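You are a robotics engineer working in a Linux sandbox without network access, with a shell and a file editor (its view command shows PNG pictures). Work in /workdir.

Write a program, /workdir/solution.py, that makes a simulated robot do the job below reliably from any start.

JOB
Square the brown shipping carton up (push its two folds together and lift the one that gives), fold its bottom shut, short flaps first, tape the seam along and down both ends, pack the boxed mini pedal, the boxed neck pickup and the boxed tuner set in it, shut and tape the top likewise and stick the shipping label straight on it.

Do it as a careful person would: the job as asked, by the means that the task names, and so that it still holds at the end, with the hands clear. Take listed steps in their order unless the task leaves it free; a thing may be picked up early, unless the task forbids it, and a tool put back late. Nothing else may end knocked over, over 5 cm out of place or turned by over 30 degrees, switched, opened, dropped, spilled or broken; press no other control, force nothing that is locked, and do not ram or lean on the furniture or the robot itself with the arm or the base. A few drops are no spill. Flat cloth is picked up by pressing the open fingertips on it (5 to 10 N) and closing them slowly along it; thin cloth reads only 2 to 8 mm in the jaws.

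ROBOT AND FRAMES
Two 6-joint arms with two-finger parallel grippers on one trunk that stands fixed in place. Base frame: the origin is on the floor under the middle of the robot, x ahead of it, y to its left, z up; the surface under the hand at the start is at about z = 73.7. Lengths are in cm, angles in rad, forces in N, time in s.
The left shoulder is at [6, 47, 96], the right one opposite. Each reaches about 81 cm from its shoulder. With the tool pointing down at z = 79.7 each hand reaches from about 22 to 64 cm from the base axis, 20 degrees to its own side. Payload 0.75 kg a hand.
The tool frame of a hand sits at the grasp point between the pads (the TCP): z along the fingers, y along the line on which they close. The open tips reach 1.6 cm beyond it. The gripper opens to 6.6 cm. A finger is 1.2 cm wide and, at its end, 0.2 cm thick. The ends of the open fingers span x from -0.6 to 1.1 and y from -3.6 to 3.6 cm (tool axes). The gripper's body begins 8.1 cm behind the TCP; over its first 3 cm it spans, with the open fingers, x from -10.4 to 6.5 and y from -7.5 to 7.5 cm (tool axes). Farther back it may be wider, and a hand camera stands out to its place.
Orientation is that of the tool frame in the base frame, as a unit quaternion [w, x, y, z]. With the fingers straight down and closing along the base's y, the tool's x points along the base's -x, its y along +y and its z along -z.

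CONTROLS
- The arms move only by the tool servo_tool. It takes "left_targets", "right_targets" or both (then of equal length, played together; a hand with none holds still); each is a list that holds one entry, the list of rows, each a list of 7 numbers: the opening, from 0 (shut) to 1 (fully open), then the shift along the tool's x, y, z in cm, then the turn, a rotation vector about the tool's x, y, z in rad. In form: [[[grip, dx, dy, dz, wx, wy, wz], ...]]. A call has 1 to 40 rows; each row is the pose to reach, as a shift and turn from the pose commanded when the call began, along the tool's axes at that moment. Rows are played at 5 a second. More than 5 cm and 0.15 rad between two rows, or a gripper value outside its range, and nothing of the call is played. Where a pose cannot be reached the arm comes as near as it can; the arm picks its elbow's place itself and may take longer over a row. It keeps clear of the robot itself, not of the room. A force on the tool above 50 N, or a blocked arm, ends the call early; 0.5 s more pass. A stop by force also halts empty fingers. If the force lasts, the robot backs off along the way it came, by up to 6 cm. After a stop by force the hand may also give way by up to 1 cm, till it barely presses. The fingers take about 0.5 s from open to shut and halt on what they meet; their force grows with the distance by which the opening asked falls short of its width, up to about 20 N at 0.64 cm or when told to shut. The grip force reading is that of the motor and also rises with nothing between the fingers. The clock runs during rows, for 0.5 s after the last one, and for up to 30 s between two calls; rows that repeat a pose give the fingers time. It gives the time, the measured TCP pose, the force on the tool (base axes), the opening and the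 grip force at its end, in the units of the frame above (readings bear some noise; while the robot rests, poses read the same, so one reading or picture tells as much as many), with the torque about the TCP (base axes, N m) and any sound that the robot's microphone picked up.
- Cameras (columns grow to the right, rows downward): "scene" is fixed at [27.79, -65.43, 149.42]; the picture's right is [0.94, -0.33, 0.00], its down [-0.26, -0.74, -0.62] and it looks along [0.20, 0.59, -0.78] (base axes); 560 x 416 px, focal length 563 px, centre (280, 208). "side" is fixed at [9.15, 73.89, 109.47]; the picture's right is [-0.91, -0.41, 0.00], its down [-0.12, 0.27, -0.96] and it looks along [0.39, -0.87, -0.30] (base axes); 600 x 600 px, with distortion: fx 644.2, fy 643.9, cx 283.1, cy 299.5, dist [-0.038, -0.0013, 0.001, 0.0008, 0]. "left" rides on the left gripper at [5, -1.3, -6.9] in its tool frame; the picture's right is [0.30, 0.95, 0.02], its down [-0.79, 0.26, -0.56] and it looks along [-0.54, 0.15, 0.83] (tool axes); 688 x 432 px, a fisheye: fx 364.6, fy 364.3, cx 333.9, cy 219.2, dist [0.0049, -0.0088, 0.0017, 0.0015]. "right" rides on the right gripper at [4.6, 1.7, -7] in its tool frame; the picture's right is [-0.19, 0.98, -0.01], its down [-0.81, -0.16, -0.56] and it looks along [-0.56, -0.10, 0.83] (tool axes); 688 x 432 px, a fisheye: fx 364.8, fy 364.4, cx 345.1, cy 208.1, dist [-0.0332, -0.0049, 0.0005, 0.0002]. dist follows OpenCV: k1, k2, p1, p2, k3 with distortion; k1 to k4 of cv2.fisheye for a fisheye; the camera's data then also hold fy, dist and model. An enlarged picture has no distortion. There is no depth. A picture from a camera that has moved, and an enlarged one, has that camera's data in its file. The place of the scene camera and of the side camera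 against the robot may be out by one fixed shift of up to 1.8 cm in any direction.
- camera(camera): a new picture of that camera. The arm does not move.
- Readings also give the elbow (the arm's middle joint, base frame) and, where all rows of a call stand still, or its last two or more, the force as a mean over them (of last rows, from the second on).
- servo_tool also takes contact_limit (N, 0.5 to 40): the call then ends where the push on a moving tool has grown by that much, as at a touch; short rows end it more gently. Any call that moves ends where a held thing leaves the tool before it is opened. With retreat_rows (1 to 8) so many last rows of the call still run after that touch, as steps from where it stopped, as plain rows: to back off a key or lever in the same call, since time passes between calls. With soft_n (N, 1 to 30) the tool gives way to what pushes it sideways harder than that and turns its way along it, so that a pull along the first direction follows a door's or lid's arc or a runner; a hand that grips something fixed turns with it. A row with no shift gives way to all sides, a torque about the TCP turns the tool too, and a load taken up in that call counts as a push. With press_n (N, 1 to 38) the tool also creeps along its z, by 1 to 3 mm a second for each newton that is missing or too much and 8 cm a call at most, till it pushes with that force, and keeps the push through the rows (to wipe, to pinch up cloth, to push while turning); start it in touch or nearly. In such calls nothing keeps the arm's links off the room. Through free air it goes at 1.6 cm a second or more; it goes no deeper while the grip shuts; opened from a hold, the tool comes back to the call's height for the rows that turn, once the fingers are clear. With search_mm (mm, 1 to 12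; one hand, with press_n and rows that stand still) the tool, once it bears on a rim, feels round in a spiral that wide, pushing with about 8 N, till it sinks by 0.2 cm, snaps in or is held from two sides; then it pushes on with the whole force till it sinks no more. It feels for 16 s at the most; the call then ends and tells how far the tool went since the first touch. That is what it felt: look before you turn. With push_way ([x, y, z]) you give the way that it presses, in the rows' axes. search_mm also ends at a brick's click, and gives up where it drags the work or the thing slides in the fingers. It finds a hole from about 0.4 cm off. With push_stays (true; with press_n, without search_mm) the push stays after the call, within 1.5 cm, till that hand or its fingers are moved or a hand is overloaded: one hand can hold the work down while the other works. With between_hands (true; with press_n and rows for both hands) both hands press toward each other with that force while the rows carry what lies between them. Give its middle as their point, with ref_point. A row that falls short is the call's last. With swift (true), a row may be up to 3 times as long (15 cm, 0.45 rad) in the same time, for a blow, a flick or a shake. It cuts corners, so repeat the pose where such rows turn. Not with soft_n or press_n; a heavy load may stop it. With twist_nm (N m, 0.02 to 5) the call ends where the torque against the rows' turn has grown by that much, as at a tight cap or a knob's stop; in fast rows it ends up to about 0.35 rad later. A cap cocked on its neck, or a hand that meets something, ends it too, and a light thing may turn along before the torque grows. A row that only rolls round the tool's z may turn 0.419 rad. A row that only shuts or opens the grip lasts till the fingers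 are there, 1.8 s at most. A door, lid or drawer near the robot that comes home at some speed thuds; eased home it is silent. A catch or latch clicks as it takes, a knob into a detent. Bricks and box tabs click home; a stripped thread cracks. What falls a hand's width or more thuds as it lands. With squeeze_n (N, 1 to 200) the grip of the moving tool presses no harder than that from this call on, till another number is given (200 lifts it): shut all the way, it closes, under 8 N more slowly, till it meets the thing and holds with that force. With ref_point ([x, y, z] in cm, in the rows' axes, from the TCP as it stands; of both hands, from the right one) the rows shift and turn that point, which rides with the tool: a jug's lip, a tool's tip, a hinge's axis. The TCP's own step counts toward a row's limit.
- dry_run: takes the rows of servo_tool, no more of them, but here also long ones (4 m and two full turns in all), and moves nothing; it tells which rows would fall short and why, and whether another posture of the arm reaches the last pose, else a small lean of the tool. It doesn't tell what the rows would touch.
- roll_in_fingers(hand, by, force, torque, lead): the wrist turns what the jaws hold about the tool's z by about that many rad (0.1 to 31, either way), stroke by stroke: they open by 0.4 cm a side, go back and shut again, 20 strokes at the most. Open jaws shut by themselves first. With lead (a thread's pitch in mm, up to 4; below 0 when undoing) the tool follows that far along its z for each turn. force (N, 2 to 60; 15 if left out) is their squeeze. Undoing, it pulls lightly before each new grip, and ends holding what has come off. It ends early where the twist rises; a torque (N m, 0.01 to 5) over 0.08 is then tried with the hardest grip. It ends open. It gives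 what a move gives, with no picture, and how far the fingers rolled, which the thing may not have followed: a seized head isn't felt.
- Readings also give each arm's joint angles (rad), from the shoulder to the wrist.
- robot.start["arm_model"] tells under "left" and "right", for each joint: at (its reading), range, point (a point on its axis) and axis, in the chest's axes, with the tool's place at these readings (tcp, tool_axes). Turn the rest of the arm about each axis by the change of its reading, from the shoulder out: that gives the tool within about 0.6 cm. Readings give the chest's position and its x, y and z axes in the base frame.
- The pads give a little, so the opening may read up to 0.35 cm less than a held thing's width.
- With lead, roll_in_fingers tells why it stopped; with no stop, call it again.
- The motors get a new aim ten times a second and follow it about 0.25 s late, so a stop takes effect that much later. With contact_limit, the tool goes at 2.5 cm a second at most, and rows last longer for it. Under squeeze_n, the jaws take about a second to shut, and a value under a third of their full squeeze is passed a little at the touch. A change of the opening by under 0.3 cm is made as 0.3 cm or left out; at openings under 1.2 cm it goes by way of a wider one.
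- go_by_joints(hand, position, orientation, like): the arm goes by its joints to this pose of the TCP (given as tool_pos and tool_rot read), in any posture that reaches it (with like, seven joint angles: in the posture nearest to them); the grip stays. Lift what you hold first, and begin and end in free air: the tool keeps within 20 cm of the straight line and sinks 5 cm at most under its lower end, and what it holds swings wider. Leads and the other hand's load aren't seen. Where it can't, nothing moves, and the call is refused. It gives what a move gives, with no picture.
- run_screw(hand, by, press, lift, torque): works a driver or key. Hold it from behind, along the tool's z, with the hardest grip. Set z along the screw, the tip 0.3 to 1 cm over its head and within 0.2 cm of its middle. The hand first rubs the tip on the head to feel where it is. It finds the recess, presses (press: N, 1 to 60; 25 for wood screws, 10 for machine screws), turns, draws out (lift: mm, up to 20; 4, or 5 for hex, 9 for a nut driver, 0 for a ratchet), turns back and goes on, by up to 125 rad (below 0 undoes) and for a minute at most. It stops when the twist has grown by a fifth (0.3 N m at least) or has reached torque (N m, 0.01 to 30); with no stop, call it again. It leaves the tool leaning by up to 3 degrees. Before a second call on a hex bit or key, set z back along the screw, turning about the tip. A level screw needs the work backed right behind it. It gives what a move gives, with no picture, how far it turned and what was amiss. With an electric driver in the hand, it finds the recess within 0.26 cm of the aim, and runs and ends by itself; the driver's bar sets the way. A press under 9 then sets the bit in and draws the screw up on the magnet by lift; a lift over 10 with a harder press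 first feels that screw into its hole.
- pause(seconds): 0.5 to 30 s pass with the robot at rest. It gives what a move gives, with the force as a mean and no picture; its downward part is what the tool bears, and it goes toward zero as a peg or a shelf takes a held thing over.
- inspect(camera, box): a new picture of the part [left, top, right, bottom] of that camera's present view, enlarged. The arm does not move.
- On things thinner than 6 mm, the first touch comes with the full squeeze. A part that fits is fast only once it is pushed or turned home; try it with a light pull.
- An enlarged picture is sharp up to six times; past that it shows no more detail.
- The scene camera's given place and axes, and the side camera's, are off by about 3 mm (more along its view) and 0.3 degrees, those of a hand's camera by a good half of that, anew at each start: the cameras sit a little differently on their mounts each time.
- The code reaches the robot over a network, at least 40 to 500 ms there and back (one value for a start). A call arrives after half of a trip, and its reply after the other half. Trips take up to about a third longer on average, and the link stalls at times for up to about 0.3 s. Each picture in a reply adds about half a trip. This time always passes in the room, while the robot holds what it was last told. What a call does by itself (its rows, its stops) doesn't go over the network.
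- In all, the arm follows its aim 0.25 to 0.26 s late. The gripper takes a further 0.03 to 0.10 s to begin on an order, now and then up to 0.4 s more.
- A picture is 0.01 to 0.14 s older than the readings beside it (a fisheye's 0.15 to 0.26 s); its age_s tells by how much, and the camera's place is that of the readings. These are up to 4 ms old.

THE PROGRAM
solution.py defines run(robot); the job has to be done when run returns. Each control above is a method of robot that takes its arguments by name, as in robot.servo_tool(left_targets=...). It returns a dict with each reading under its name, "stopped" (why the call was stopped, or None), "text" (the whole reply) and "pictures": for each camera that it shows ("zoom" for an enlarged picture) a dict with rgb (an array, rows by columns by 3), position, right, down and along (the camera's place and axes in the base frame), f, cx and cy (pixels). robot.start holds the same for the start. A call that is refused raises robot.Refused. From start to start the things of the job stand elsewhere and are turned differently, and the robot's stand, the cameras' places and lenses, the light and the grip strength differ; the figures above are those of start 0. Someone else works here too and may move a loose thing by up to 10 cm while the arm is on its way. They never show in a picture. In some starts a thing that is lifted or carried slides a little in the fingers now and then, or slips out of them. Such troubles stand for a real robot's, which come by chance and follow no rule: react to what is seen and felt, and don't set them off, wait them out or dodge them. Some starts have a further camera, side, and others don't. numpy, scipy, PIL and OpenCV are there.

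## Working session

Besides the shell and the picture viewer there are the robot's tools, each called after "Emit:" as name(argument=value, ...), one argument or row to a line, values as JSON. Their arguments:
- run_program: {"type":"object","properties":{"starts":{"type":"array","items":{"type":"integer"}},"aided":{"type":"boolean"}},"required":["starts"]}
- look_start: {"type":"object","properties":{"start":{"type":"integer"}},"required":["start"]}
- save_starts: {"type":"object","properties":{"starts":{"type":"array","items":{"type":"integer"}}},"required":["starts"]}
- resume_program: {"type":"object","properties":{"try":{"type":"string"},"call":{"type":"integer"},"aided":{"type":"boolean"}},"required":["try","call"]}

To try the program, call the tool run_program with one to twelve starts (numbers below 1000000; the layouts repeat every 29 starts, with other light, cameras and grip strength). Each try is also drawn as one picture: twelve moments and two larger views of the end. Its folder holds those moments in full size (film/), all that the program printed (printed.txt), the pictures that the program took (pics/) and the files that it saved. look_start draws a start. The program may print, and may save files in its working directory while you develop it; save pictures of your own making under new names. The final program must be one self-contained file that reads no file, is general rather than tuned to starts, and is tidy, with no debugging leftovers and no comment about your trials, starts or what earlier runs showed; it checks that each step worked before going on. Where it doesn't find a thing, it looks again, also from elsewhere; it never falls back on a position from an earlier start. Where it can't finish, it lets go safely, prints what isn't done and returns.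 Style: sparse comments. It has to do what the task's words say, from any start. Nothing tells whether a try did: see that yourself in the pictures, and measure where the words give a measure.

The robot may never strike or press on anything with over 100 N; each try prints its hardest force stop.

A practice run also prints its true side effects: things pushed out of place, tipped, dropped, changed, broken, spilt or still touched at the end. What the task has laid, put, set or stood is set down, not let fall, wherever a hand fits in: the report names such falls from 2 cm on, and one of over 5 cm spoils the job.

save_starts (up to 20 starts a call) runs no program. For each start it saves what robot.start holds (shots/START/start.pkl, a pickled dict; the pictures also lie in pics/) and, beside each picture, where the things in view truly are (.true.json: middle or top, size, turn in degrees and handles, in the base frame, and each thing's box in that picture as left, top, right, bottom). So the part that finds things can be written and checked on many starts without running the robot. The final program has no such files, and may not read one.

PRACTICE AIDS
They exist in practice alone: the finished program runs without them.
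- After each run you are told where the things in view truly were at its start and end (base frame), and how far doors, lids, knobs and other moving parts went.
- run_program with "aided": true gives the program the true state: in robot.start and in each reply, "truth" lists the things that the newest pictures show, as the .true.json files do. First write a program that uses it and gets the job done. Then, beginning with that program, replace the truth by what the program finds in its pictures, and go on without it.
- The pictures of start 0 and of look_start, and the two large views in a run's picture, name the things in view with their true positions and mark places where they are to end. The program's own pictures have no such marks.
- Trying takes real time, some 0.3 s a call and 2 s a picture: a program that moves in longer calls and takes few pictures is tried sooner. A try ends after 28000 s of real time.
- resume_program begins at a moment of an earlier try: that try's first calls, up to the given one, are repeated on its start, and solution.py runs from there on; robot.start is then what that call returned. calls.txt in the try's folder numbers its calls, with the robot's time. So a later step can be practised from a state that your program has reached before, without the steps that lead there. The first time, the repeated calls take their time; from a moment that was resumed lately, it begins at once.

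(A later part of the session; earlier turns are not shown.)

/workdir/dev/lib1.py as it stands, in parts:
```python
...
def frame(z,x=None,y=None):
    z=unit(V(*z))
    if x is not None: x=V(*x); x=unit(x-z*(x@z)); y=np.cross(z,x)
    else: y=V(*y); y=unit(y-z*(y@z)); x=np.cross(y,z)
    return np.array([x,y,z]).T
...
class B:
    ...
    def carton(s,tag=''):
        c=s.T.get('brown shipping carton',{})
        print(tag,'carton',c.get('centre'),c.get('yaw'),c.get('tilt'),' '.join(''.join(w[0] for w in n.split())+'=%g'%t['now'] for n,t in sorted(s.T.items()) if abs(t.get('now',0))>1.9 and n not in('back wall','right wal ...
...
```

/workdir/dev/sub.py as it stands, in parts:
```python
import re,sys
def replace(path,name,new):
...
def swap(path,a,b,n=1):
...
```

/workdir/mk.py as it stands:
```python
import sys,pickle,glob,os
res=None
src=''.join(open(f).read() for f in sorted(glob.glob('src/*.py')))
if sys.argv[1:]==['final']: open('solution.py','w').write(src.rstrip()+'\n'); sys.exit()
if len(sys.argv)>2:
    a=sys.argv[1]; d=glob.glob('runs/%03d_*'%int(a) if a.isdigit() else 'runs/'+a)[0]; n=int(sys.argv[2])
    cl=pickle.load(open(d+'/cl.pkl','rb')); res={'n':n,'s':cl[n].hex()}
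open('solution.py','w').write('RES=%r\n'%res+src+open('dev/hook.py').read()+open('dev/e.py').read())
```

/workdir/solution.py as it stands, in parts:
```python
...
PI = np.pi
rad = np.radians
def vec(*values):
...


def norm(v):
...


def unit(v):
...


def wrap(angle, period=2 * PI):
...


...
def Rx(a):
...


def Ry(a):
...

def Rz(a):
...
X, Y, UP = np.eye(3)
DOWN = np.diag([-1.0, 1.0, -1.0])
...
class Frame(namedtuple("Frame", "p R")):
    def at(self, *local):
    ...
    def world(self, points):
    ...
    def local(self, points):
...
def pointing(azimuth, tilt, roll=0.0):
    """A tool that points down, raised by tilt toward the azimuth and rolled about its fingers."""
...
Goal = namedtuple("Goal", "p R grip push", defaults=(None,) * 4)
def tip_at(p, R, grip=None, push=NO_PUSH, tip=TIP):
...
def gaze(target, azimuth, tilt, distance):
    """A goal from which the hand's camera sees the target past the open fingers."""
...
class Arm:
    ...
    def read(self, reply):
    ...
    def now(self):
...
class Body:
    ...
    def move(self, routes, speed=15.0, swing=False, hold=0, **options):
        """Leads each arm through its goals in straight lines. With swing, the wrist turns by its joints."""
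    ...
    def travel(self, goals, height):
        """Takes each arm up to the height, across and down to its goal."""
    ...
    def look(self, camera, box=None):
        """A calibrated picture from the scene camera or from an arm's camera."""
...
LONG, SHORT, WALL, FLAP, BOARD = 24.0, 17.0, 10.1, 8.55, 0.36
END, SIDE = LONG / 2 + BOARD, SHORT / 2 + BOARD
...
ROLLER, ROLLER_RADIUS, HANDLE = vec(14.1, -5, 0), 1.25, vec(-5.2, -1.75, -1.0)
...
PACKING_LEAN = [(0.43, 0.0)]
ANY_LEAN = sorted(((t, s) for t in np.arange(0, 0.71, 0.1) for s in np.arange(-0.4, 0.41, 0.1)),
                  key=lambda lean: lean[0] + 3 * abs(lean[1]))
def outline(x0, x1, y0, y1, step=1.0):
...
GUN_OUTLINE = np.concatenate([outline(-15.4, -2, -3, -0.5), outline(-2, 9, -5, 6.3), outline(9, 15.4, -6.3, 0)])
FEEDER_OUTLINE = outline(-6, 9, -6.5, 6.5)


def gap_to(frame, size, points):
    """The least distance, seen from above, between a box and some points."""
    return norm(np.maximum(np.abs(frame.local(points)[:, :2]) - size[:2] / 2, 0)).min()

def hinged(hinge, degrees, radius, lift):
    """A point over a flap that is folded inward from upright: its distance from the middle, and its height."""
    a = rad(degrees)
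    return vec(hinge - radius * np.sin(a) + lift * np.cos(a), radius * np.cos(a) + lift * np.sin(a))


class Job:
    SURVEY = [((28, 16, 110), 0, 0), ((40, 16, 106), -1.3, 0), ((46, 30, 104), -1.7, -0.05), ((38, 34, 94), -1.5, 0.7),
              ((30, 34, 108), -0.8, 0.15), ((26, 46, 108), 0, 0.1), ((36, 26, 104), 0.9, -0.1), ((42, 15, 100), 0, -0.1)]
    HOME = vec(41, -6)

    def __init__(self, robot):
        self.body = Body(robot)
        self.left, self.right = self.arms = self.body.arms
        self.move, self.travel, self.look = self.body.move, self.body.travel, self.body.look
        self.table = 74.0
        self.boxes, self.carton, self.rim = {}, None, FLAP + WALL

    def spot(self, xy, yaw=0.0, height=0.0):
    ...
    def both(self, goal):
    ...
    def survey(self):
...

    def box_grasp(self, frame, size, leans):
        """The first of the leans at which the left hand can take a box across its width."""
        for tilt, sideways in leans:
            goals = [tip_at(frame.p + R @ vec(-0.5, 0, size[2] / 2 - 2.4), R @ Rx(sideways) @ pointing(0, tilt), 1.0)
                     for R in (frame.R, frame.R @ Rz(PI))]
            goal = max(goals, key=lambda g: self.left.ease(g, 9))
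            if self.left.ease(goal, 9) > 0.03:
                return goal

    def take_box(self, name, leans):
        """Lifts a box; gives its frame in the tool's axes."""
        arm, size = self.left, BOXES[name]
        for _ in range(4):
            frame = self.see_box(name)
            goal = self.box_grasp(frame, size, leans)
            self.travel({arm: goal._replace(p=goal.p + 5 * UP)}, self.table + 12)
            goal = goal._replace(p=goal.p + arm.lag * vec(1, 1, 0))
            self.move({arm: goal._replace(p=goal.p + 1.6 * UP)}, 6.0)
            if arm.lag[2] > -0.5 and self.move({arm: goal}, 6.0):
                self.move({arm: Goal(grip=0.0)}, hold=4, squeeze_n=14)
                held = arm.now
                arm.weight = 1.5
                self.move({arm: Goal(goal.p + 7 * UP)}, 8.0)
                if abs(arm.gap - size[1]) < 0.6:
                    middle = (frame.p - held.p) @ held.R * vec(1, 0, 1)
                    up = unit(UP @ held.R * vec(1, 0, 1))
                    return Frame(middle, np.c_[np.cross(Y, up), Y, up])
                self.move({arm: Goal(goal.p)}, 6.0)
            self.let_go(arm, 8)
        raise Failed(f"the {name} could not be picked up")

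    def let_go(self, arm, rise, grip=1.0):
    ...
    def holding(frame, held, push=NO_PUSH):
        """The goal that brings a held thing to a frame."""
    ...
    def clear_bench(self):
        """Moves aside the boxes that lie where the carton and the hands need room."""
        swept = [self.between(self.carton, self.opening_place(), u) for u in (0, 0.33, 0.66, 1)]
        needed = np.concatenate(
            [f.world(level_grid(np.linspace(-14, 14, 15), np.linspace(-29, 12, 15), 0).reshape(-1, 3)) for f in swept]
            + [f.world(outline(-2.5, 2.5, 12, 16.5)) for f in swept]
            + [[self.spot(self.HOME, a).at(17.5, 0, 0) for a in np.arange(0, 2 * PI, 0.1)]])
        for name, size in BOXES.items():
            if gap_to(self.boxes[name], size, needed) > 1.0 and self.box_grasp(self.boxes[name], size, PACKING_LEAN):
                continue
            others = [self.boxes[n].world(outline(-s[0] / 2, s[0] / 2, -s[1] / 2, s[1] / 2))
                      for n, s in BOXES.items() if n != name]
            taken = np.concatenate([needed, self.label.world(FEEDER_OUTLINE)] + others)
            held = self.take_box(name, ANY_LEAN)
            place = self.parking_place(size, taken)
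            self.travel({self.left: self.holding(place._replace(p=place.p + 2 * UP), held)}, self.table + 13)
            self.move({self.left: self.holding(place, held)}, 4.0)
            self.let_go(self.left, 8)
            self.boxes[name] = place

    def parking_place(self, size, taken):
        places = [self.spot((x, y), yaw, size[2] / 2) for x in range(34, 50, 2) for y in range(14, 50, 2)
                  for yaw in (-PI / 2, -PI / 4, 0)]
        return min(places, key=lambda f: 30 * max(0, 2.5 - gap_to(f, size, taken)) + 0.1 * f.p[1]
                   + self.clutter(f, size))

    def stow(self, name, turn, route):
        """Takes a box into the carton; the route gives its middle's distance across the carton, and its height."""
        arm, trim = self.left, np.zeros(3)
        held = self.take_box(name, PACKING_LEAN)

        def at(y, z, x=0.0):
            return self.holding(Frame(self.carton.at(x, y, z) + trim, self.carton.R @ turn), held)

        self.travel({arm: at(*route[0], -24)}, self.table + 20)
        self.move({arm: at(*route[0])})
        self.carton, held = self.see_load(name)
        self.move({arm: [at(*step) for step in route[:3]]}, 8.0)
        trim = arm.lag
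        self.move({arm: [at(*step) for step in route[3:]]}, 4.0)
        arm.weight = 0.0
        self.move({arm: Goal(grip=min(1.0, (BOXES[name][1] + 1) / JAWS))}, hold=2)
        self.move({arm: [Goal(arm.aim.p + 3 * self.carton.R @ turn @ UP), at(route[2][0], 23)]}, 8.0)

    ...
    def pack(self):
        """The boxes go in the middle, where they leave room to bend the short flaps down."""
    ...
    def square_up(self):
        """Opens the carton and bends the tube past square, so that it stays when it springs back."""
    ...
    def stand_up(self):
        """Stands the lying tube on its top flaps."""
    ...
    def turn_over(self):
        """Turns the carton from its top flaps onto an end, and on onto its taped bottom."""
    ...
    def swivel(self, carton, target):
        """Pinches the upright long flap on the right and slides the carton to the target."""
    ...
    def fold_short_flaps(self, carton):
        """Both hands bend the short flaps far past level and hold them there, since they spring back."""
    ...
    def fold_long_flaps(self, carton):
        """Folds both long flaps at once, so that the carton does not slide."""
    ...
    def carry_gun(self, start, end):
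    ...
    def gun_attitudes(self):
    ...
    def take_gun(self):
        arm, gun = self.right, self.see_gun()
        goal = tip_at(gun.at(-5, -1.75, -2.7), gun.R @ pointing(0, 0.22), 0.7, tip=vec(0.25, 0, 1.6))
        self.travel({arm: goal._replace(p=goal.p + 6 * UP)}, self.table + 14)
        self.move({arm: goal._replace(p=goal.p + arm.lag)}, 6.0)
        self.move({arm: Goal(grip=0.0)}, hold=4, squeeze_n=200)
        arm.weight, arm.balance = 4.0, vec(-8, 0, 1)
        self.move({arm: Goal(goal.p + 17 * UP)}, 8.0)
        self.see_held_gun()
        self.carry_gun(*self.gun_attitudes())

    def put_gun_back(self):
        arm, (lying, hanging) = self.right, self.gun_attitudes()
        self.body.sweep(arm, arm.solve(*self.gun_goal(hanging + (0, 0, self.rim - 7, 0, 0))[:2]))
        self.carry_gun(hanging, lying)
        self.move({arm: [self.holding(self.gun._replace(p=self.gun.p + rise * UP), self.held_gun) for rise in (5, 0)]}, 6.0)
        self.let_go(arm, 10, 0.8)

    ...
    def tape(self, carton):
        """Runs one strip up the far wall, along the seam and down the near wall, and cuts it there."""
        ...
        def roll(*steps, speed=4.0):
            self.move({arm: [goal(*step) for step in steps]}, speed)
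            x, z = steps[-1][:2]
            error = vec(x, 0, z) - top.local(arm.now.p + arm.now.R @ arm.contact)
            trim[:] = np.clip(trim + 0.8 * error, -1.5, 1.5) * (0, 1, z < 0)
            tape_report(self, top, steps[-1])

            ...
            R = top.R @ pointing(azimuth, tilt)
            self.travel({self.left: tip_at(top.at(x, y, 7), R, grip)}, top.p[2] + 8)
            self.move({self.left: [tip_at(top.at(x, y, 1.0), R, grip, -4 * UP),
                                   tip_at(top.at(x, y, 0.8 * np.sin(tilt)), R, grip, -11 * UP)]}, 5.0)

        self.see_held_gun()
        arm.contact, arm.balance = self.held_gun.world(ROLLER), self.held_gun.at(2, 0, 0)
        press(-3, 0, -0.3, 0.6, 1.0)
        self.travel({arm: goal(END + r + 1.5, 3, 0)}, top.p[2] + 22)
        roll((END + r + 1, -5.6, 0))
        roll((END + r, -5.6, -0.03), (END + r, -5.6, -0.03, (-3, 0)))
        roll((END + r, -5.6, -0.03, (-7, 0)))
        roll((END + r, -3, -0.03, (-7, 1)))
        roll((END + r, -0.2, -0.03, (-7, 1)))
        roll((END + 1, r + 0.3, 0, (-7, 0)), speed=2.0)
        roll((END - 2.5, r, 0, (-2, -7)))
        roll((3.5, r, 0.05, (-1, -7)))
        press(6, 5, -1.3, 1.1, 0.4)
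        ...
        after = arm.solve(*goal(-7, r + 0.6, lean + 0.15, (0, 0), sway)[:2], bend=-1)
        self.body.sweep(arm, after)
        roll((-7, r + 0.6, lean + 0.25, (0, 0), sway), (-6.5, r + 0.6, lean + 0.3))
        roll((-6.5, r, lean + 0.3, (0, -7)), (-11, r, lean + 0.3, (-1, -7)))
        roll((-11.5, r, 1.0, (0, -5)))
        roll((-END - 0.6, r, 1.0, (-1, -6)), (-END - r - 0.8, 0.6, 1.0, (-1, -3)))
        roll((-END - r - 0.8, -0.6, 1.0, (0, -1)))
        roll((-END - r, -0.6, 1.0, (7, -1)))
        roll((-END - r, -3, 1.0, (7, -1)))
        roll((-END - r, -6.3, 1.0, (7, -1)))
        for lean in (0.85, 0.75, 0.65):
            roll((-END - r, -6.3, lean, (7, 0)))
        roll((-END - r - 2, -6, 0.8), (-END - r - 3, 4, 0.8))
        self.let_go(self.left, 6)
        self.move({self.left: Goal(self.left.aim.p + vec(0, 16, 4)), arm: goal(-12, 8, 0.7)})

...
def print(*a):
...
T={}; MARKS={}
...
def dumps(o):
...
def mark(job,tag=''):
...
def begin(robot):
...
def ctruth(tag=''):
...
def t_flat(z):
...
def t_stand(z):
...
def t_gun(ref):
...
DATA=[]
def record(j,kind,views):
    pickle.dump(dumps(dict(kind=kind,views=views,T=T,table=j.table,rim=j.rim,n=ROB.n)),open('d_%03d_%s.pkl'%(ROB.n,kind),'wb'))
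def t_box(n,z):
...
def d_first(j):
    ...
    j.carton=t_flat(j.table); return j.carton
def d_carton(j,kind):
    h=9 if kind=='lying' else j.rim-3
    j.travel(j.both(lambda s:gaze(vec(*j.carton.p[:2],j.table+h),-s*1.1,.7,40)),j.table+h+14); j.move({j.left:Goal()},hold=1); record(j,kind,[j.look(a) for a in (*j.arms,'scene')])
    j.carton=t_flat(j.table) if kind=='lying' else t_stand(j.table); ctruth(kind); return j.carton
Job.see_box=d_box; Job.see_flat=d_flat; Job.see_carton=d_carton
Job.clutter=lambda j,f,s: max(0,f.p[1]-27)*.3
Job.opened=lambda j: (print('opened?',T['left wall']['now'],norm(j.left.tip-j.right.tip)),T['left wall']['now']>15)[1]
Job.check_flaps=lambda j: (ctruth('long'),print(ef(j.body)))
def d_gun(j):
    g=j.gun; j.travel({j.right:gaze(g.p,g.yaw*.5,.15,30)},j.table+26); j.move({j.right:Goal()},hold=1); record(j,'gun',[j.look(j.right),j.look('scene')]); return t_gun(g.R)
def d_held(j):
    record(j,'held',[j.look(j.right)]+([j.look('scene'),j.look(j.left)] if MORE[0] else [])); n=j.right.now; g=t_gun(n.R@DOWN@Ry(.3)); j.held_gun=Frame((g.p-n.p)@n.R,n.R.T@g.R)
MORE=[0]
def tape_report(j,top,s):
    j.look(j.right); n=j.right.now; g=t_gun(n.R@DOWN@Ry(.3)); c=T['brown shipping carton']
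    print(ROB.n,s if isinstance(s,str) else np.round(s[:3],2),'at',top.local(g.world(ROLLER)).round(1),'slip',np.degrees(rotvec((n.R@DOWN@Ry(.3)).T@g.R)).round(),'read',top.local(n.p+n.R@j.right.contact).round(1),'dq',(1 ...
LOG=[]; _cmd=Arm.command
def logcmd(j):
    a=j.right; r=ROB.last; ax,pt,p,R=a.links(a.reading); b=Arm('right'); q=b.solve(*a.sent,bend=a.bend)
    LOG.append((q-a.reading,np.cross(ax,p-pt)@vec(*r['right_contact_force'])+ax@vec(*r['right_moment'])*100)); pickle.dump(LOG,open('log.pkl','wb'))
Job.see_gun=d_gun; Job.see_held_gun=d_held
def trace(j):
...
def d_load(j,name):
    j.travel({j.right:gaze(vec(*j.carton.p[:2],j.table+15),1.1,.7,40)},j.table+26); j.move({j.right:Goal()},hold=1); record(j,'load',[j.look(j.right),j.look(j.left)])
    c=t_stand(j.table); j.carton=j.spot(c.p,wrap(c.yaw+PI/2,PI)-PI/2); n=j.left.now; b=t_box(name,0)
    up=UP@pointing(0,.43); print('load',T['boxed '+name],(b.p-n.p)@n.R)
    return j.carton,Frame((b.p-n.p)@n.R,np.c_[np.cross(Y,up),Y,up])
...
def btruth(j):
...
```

```bash
cd /workdir && cat > /tmp/ed.py <<'E'
exec(open('dev/sub.py').read())
swap(J,'''FEEDER_OUTLINE = outline(-6, 9, -6.5, 6.5)
''','''FEEDER_OUTLINE = outline(-6, 9, -6.5, 6.5)
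HAND = np.concatenate([outline(x0, x1, -y, y, 2.5) + z * UP for x0, x1, y, z in (
    (-0.6, 1.1, 3.6, 1.6), (-3, 3, 5.6, -4.9), (4, 6.2, 2.5, -7.4), (4, 6.2, 2.5, -9.4), (-2, 2, 7.5, -7.7),
    (-12.2, 0, 2.3, -9.7), (-12.2, 3, 2.3, -14), (-3, 3, 3, -20))])
''')
swap(J,'''def hinged(''','''def hand_room(goal, blocks):
    """The least distance between the hand and some blocks, each a frame on the bench and a size."""
    points = Frame(goal.p, goal.R).world(HAND)
    return min((np.abs(frame.local(points)) - size * (0.5, 0.5, 1)).max(1).min() for frame, size in blocks)


def hinged(''')
swap(J,'''    HOME = vec(41, -6)
''','''    HOME, PACKING = vec(41, -6), vec(38, -3)
''')
replace(J,'box_grasp','''
    def blocks(self, packing):
        """What the hand has to keep clear of when it takes a box."""
        feeder = self.spot(self.label.at(2.6, 0, 0), self.label.yaw), vec(11.8, 12, 7.5)
        return [feeder] + packing * [(self.spot(self.PACKING), vec(2 * SIDE, 2 * END, WALL + FLAP) + 1)]

    def box_grasp(self, frame, size, packing):
        """The first of the leans at which the left hand can take a box across its width."""
        def ease(goal):
            return min(self.left.ease(goal, 9), 0.1 * hand_room(goal, self.blocks(packing)) - 0.03)

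        for tilt, sideways in PACKING_LEAN if packing else ANY_LEAN:
            goal = max((tip_at(frame.p + R @ vec(-0.5, 0, size[2] / 2 - 2.4), R @ Rx(sideways) @ pointing(0, tilt), 1.0)
                        for R in (frame.R, frame.R @ Rz(PI))), key=ease)
            if ease(goal) > 0.03:
                return goal
''')
swap(J,'def take_box(self, name, leans)','def take_box(self, name, packing)')
swap(J,'goal = self.box_grasp(frame, size, leans)','goal = self.box_grasp(frame, size, packing)')
swap(J,'self.box_grasp(self.boxes[name], size, PACKING_LEAN)','self.box_grasp(self.boxes[name], size, True)')
swap(J,'self.take_box(name, ANY_LEAN)','self.take_box(name, False)')
swap(J,'self.take_box(name, PACKING_LEAN)','self.take_box(name, True)')
replace(J,'parking_place','''
    def parking_place(self, size, taken):
        places = [self.spot((x, y), yaw, size[2] / 2) for x in range(26, 54, 2) for y in range(18, 50, 2)
                  for yaw in (-1.9, -PI / 2, -1.2, -0.8, -0.4, 0)]
        places.sort(key=lambda f: 30 * max(0, 2.2 - gap_to(f, size, taken)) + 0.1 * f.p[1] + self.clutter(f, size))
        return next(f for f in places if self.box_grasp(f, size, True))
''')
swap(J,'''        self.see_held_gun()
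        self.carry_gun(*self.gun_attitudes())
''','''        self.gun_grasp = goal
        self.carry_gun(*self.gun_attitudes())
''')
swap(J,'''        arm.weight, arm.balance = 4.0, vec(-8, 0, 1)
''','''        grasp = arm.now
        self.held_gun = Frame((gun.p - grasp.p) @ grasp.R @ Ry(-0.24), Ry(0.24) @ grasp.R.T @ gun.R)
        arm.weight, arm.balance = 4.0, vec(-8, 0, 1)
''')
swap(J,'''        self.move({arm: [self.holding(self.gun._replace(p=self.gun.p + rise * UP), self.held_gun) for rise in (5, 0)]}, 6.0)
''','''        self.move({arm: [Goal(self.gun_grasp.p + rise * UP, self.gun_grasp.R) for rise in (7, 0)]}, 6.0)
''')
swap(J,'-5.6','-4.8',0)
swap(J,'-6.3, 1.0','-4.3, 1.0'); swap(J,'-6.3, lean','-4.3, lean'); swap(J,'roll((-END - r, -3, 1.0, (7, -1)))','roll((-END - r, -2.5, 1.0, (7, -1)))'); swap(J,'(-END - r - 2, -6, 0.8)','(-END - r - 2, -4, 0.8)')
swap(J,'trim + 0.8 * error','trim + 0.6 * error')
open(J,'a').write('''    # ------------------------------------------------------------ label

    def stick_label(self, carton):
        """The left hand draws the label off the feeder and lays it along the left top flap; the right presses it on."""
        left, right = self.arms
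        label, place = self.see_label(), self.spot(carton.at(0, SIDE / 2, 0), carton.yaw, self.rim + BOARD / 2)

        def pinch(frame, x, z, grip, pitch=0.3, skew=None):
            R = frame.R @ pointing(azimuth if skew is None else skew, PI / 2 - pitch, -PI / 2)
            return tip_at(frame.at(-4.2, 0, z) + x * unit(R[:, 2] * (1, 1, 0)), R, grip, tip=vec(0.25, 0, 1.6))

        def comfort(skew):
            goals = pinch(label, 0, 0, 0, skew=skew), pinch(label, -4, 1, 0, skew=skew)
            room = min(hand_room(goal, [(carton, vec(2 * END, 2 * SIDE, WALL + 1))]) for goal in goals)
            return min(0.15, 0.05 * room, *(left.ease(goal, 8) for goal in goals)) - 0.05 * abs(skew)

        def dab(x):
            R = place.R @ pointing(PI / 2, 0.45)
            return [tip_at(place.at(x, 0, z), R, 0.55, -force * UP) for z, force in ((2.5, 0), (0.5, 0), (0.4, 6))]

        azimuth = max(np.arange(-0.8, 0.3, 0.1), key=comfort)
        print("azimuth", azimuth, comfort(azimuth))
        self.travel({left: pinch(label, -4, 1, 0.5)}, self.table + 20)
        self.move({left: pinch(label, 0, -0.2, 0.5)}, 5.0)
        self.move({left: Goal(grip=0.0)}, hold=4, squeeze_n=200)
        self.move({left: [pinch(label, x, z, 0.0) for x, z in ((-0.5, 2), (-1.8, 5), (-6, 13))]}, 6.0)
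        self.travel({left: pinch(place, 1.2, 9, 0.0), right: gaze(place.at(0, 0, 4), 1.4, 0.9, 30)}, self.table + 22)
        self.see_held_label()
        self.move({left: [pinch(place, 1.2, 4.5, 0.0), pinch(place, 0.5, 3, 0.0, 0.35), pinch(place, 0.1, 1.2, 0.0, 0.45)]}, 4.0)
        self.travel({right: dab(2.5)[0]}, place.p[2] + 8)
        self.move({right: dab(2.5)}, 4.0)
        self.move({left: pinch(place, 0.1, 1.8, 0.2, 0.45)}, 4.0, hold=2)
        self.move({left: [pinch(place, -4, 2, 0.2, 0.45), pinch(place, -10, 8, 0.2, 0.45)]}, 5.0)
        self.move({right: dab(2.5)[:1] + [goal for x in (-3.8, 0, 4.2) for goal in dab(x) + dab(x)[:1]]}, 6.0)
        self.let_go(right, 8)
''')
replace(H,'d_carton','''
def d_carton(j,kind):
    h=7 if kind=='lying' else j.rim*.55; V=[]
    for az,tilt,dist in((.8,.5,48),(1.35,.85,50)):
        j.travel(j.both(lambda s:gaze(vec(*j.carton.p[:2],j.table+h),-s*az,tilt,dist)),j.table+j.rim+12); j.move({j.left:Goal()},hold=1); V+=[j.look(a) for a in j.arms]
    record(j,kind,V+[j.look('scene')])
    j.carton=t_flat(j.table) if kind=='lying' else t_stand(j.table); ctruth(kind); return j.carton
''')
swap(H,"Job.clutter=lambda j,f,s: max(0,f.p[1]-27)*.3","""def t_clutter(j,f,s):
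    P=np.array([c for t in T.values() if 'lead' in t['name'] for c in np.concatenate([np.linspace(a,b,6) for a,b in zip(t.get('corners',[]),np.roll(t['corners'],1,0))])]+[[0,0,0]])
    return 40*max(0,1.5-gap_to(f,s,P))+20*max(0,33-f.p[0])+max(0,f.p[1]-27)*3
Job.clutter=t_clutter""")
replace(H,'d_held','''
def d_held(j):
    V=[j.look(j.right)]; p=j.right.now.p+j.right.now.R@j.held_gun.at(7,-2,0)
    for az,tilt,dist in((-1.45,1.25,32),(-.65,1.2,32)):
        j.travel({j.left:gaze(p,az,tilt,dist)},j.table+j.rim+14); j.move({j.left:Goal()},hold=1); V.append(j.look(j.left))
    record(j,'held',V+[j.look('scene')]); n=j.right.now; g=t_gun(n.R@DOWN@Ry(.3)); h=Frame((g.p-n.p)@n.R,n.R.T@g.R); print('held err',h.world(ROLLER)-j.held_gun.world(ROLLER)); j.held_gun=h
def t_label(): t=T['shipping label']; return Frame(vec(*t['centre']),Rz(rad(t['yaw']+90)))
def d_label(j):
    f=j.label; j.travel({j.left:gaze(f.p,-.4,.55+max(0,norm(f.p-j.left.shoulder)-60)*.03,24)},j.table+22); j.move({j.left:Goal()},hold=1); record(j,'label',[j.look(j.left)]); return t_label()
Job.see_label=d_label; Job.see_held_label=lambda j:record(j,'heldlabel',[j.look(j.right),j.look(j.left),j.look('scene')])
''')
replace(H,'tape_report','''
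def tape_report(j,top,s):
    if s[2] not in(.85,.65) and (s[0]>0 or s[0]<-10): j.look(j.right); n=j.right.now; g=t_gun(n.R@DOWN@Ry(.3)); TP.append(np.r_[top.local(g.world(ROLLER)),top.local(n.p+n.R@j.right.contact)])
TP=[]
''')
swap(H,"def record(j,kind,views):\n    pickle.dump(dumps(dict(kind=kind,views=views,","def record(j,kind,views):\n    pickle.dump(dumps(dict(kind=kind,views=views,arms=j.arms,prior={k:getattr(j,k,None) for k in('carton','boxes','gun','held_gun','label')},")
swap(J,'''        self.see_held_gun()
        arm.contact, arm.balance''','''        self.travel({arm: goal(END + r + 1.5, 9, 0)}, top.p[2] + 22)
        self.see_held_gun()
        arm.contact, arm.balance''')
swap(J,'''        self.travel({arm: goal(END + r + 1.5, 3, 0)}, top.p[2] + 22)
''','''        self.move({arm: goal(END + r + 1.5, 3, 0)})
''')
swap(H,"print('load',T['boxed '+name],(b.p-n.p)@n.R)","print('load',T['boxed '+name]['tilt'],(b.p-n.p)@n.R)")
E
python3 /tmp/ed.py; cat > dev/e.py <<'E'

def close(j,first):
    see=j.see_carton
    j.fold_short_flaps(see('open')); c=see('half'); mark(j,'short')
    j.swivel(j.spot(c.p,wrap(c.yaw+PI/2,PI)-PI/2),j.spot(j.HOME,-.25 if first else -.12)); c=see('half')
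    print('free',j.fold_long_flaps(j.spot(c.p,wrap(c.yaw,PI)))); c=see('folded'); mark(j,'folded')
    j.take_gun(); j.body.heard=''; j.tape(j.spot(c.p,wrap(c.yaw,PI))); print(np.array(TP).T[:3].round(1),'snaps',j.body.heard.count('snap')); TP.clear()
    j.put_gun_back(); see('shut'); mark(j,'taped')
def run(robot):
  try:
    begin(robot); j=Job(ROB); j.survey(); d_first(j); see=j.see_carton
    j.clear_bench(); mark(j,'clear'); j.square_up(); j.stand_up(); mark(j,'stand')
    close(j,1)
    j.turn_over(); j.carton=j.spot(j.HOME); c=see('up'); j.swivel(j.spot(c.p,wrap(c.yaw,PI)),j.spot(j.PACKING,-PI/2))
    c=see('up'); j.carton=j.spot(c.p,wrap(c.yaw+PI/2,PI)-PI/2); mark(j,'turned'); j.pack(); btruth(j); mark(j,'packed')
    close(j,0); c=j.carton
    j.stick_label(j.spot(c.p,wrap(c.yaw,PI))); c=see('done'); c=j.spot(c.p,wrap(c.yaw,PI)); l=t_label(); print('label',c.local(l.p),np.degrees(l.yaw-c.yaw))
  except Exception: print(traceback.format_exc()[-300:])
E
python3 mk.py && python3 -c "
import solution as s
g=s.Frame(s.vec(0,0,0),s.np.eye(3)); goal=s.tip_at(g.at(-5,-1.75,-2.7),s.pointing(0,.22))
h=s.Frame((g.p-goal.p)@goal.R@s.Ry(-.24),s.Ry(.24)@goal.R.T); print(goal.p+goal.R@h.world(s.ROLLER))"
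```

```text
[13.81 -5.   -4.66]
```

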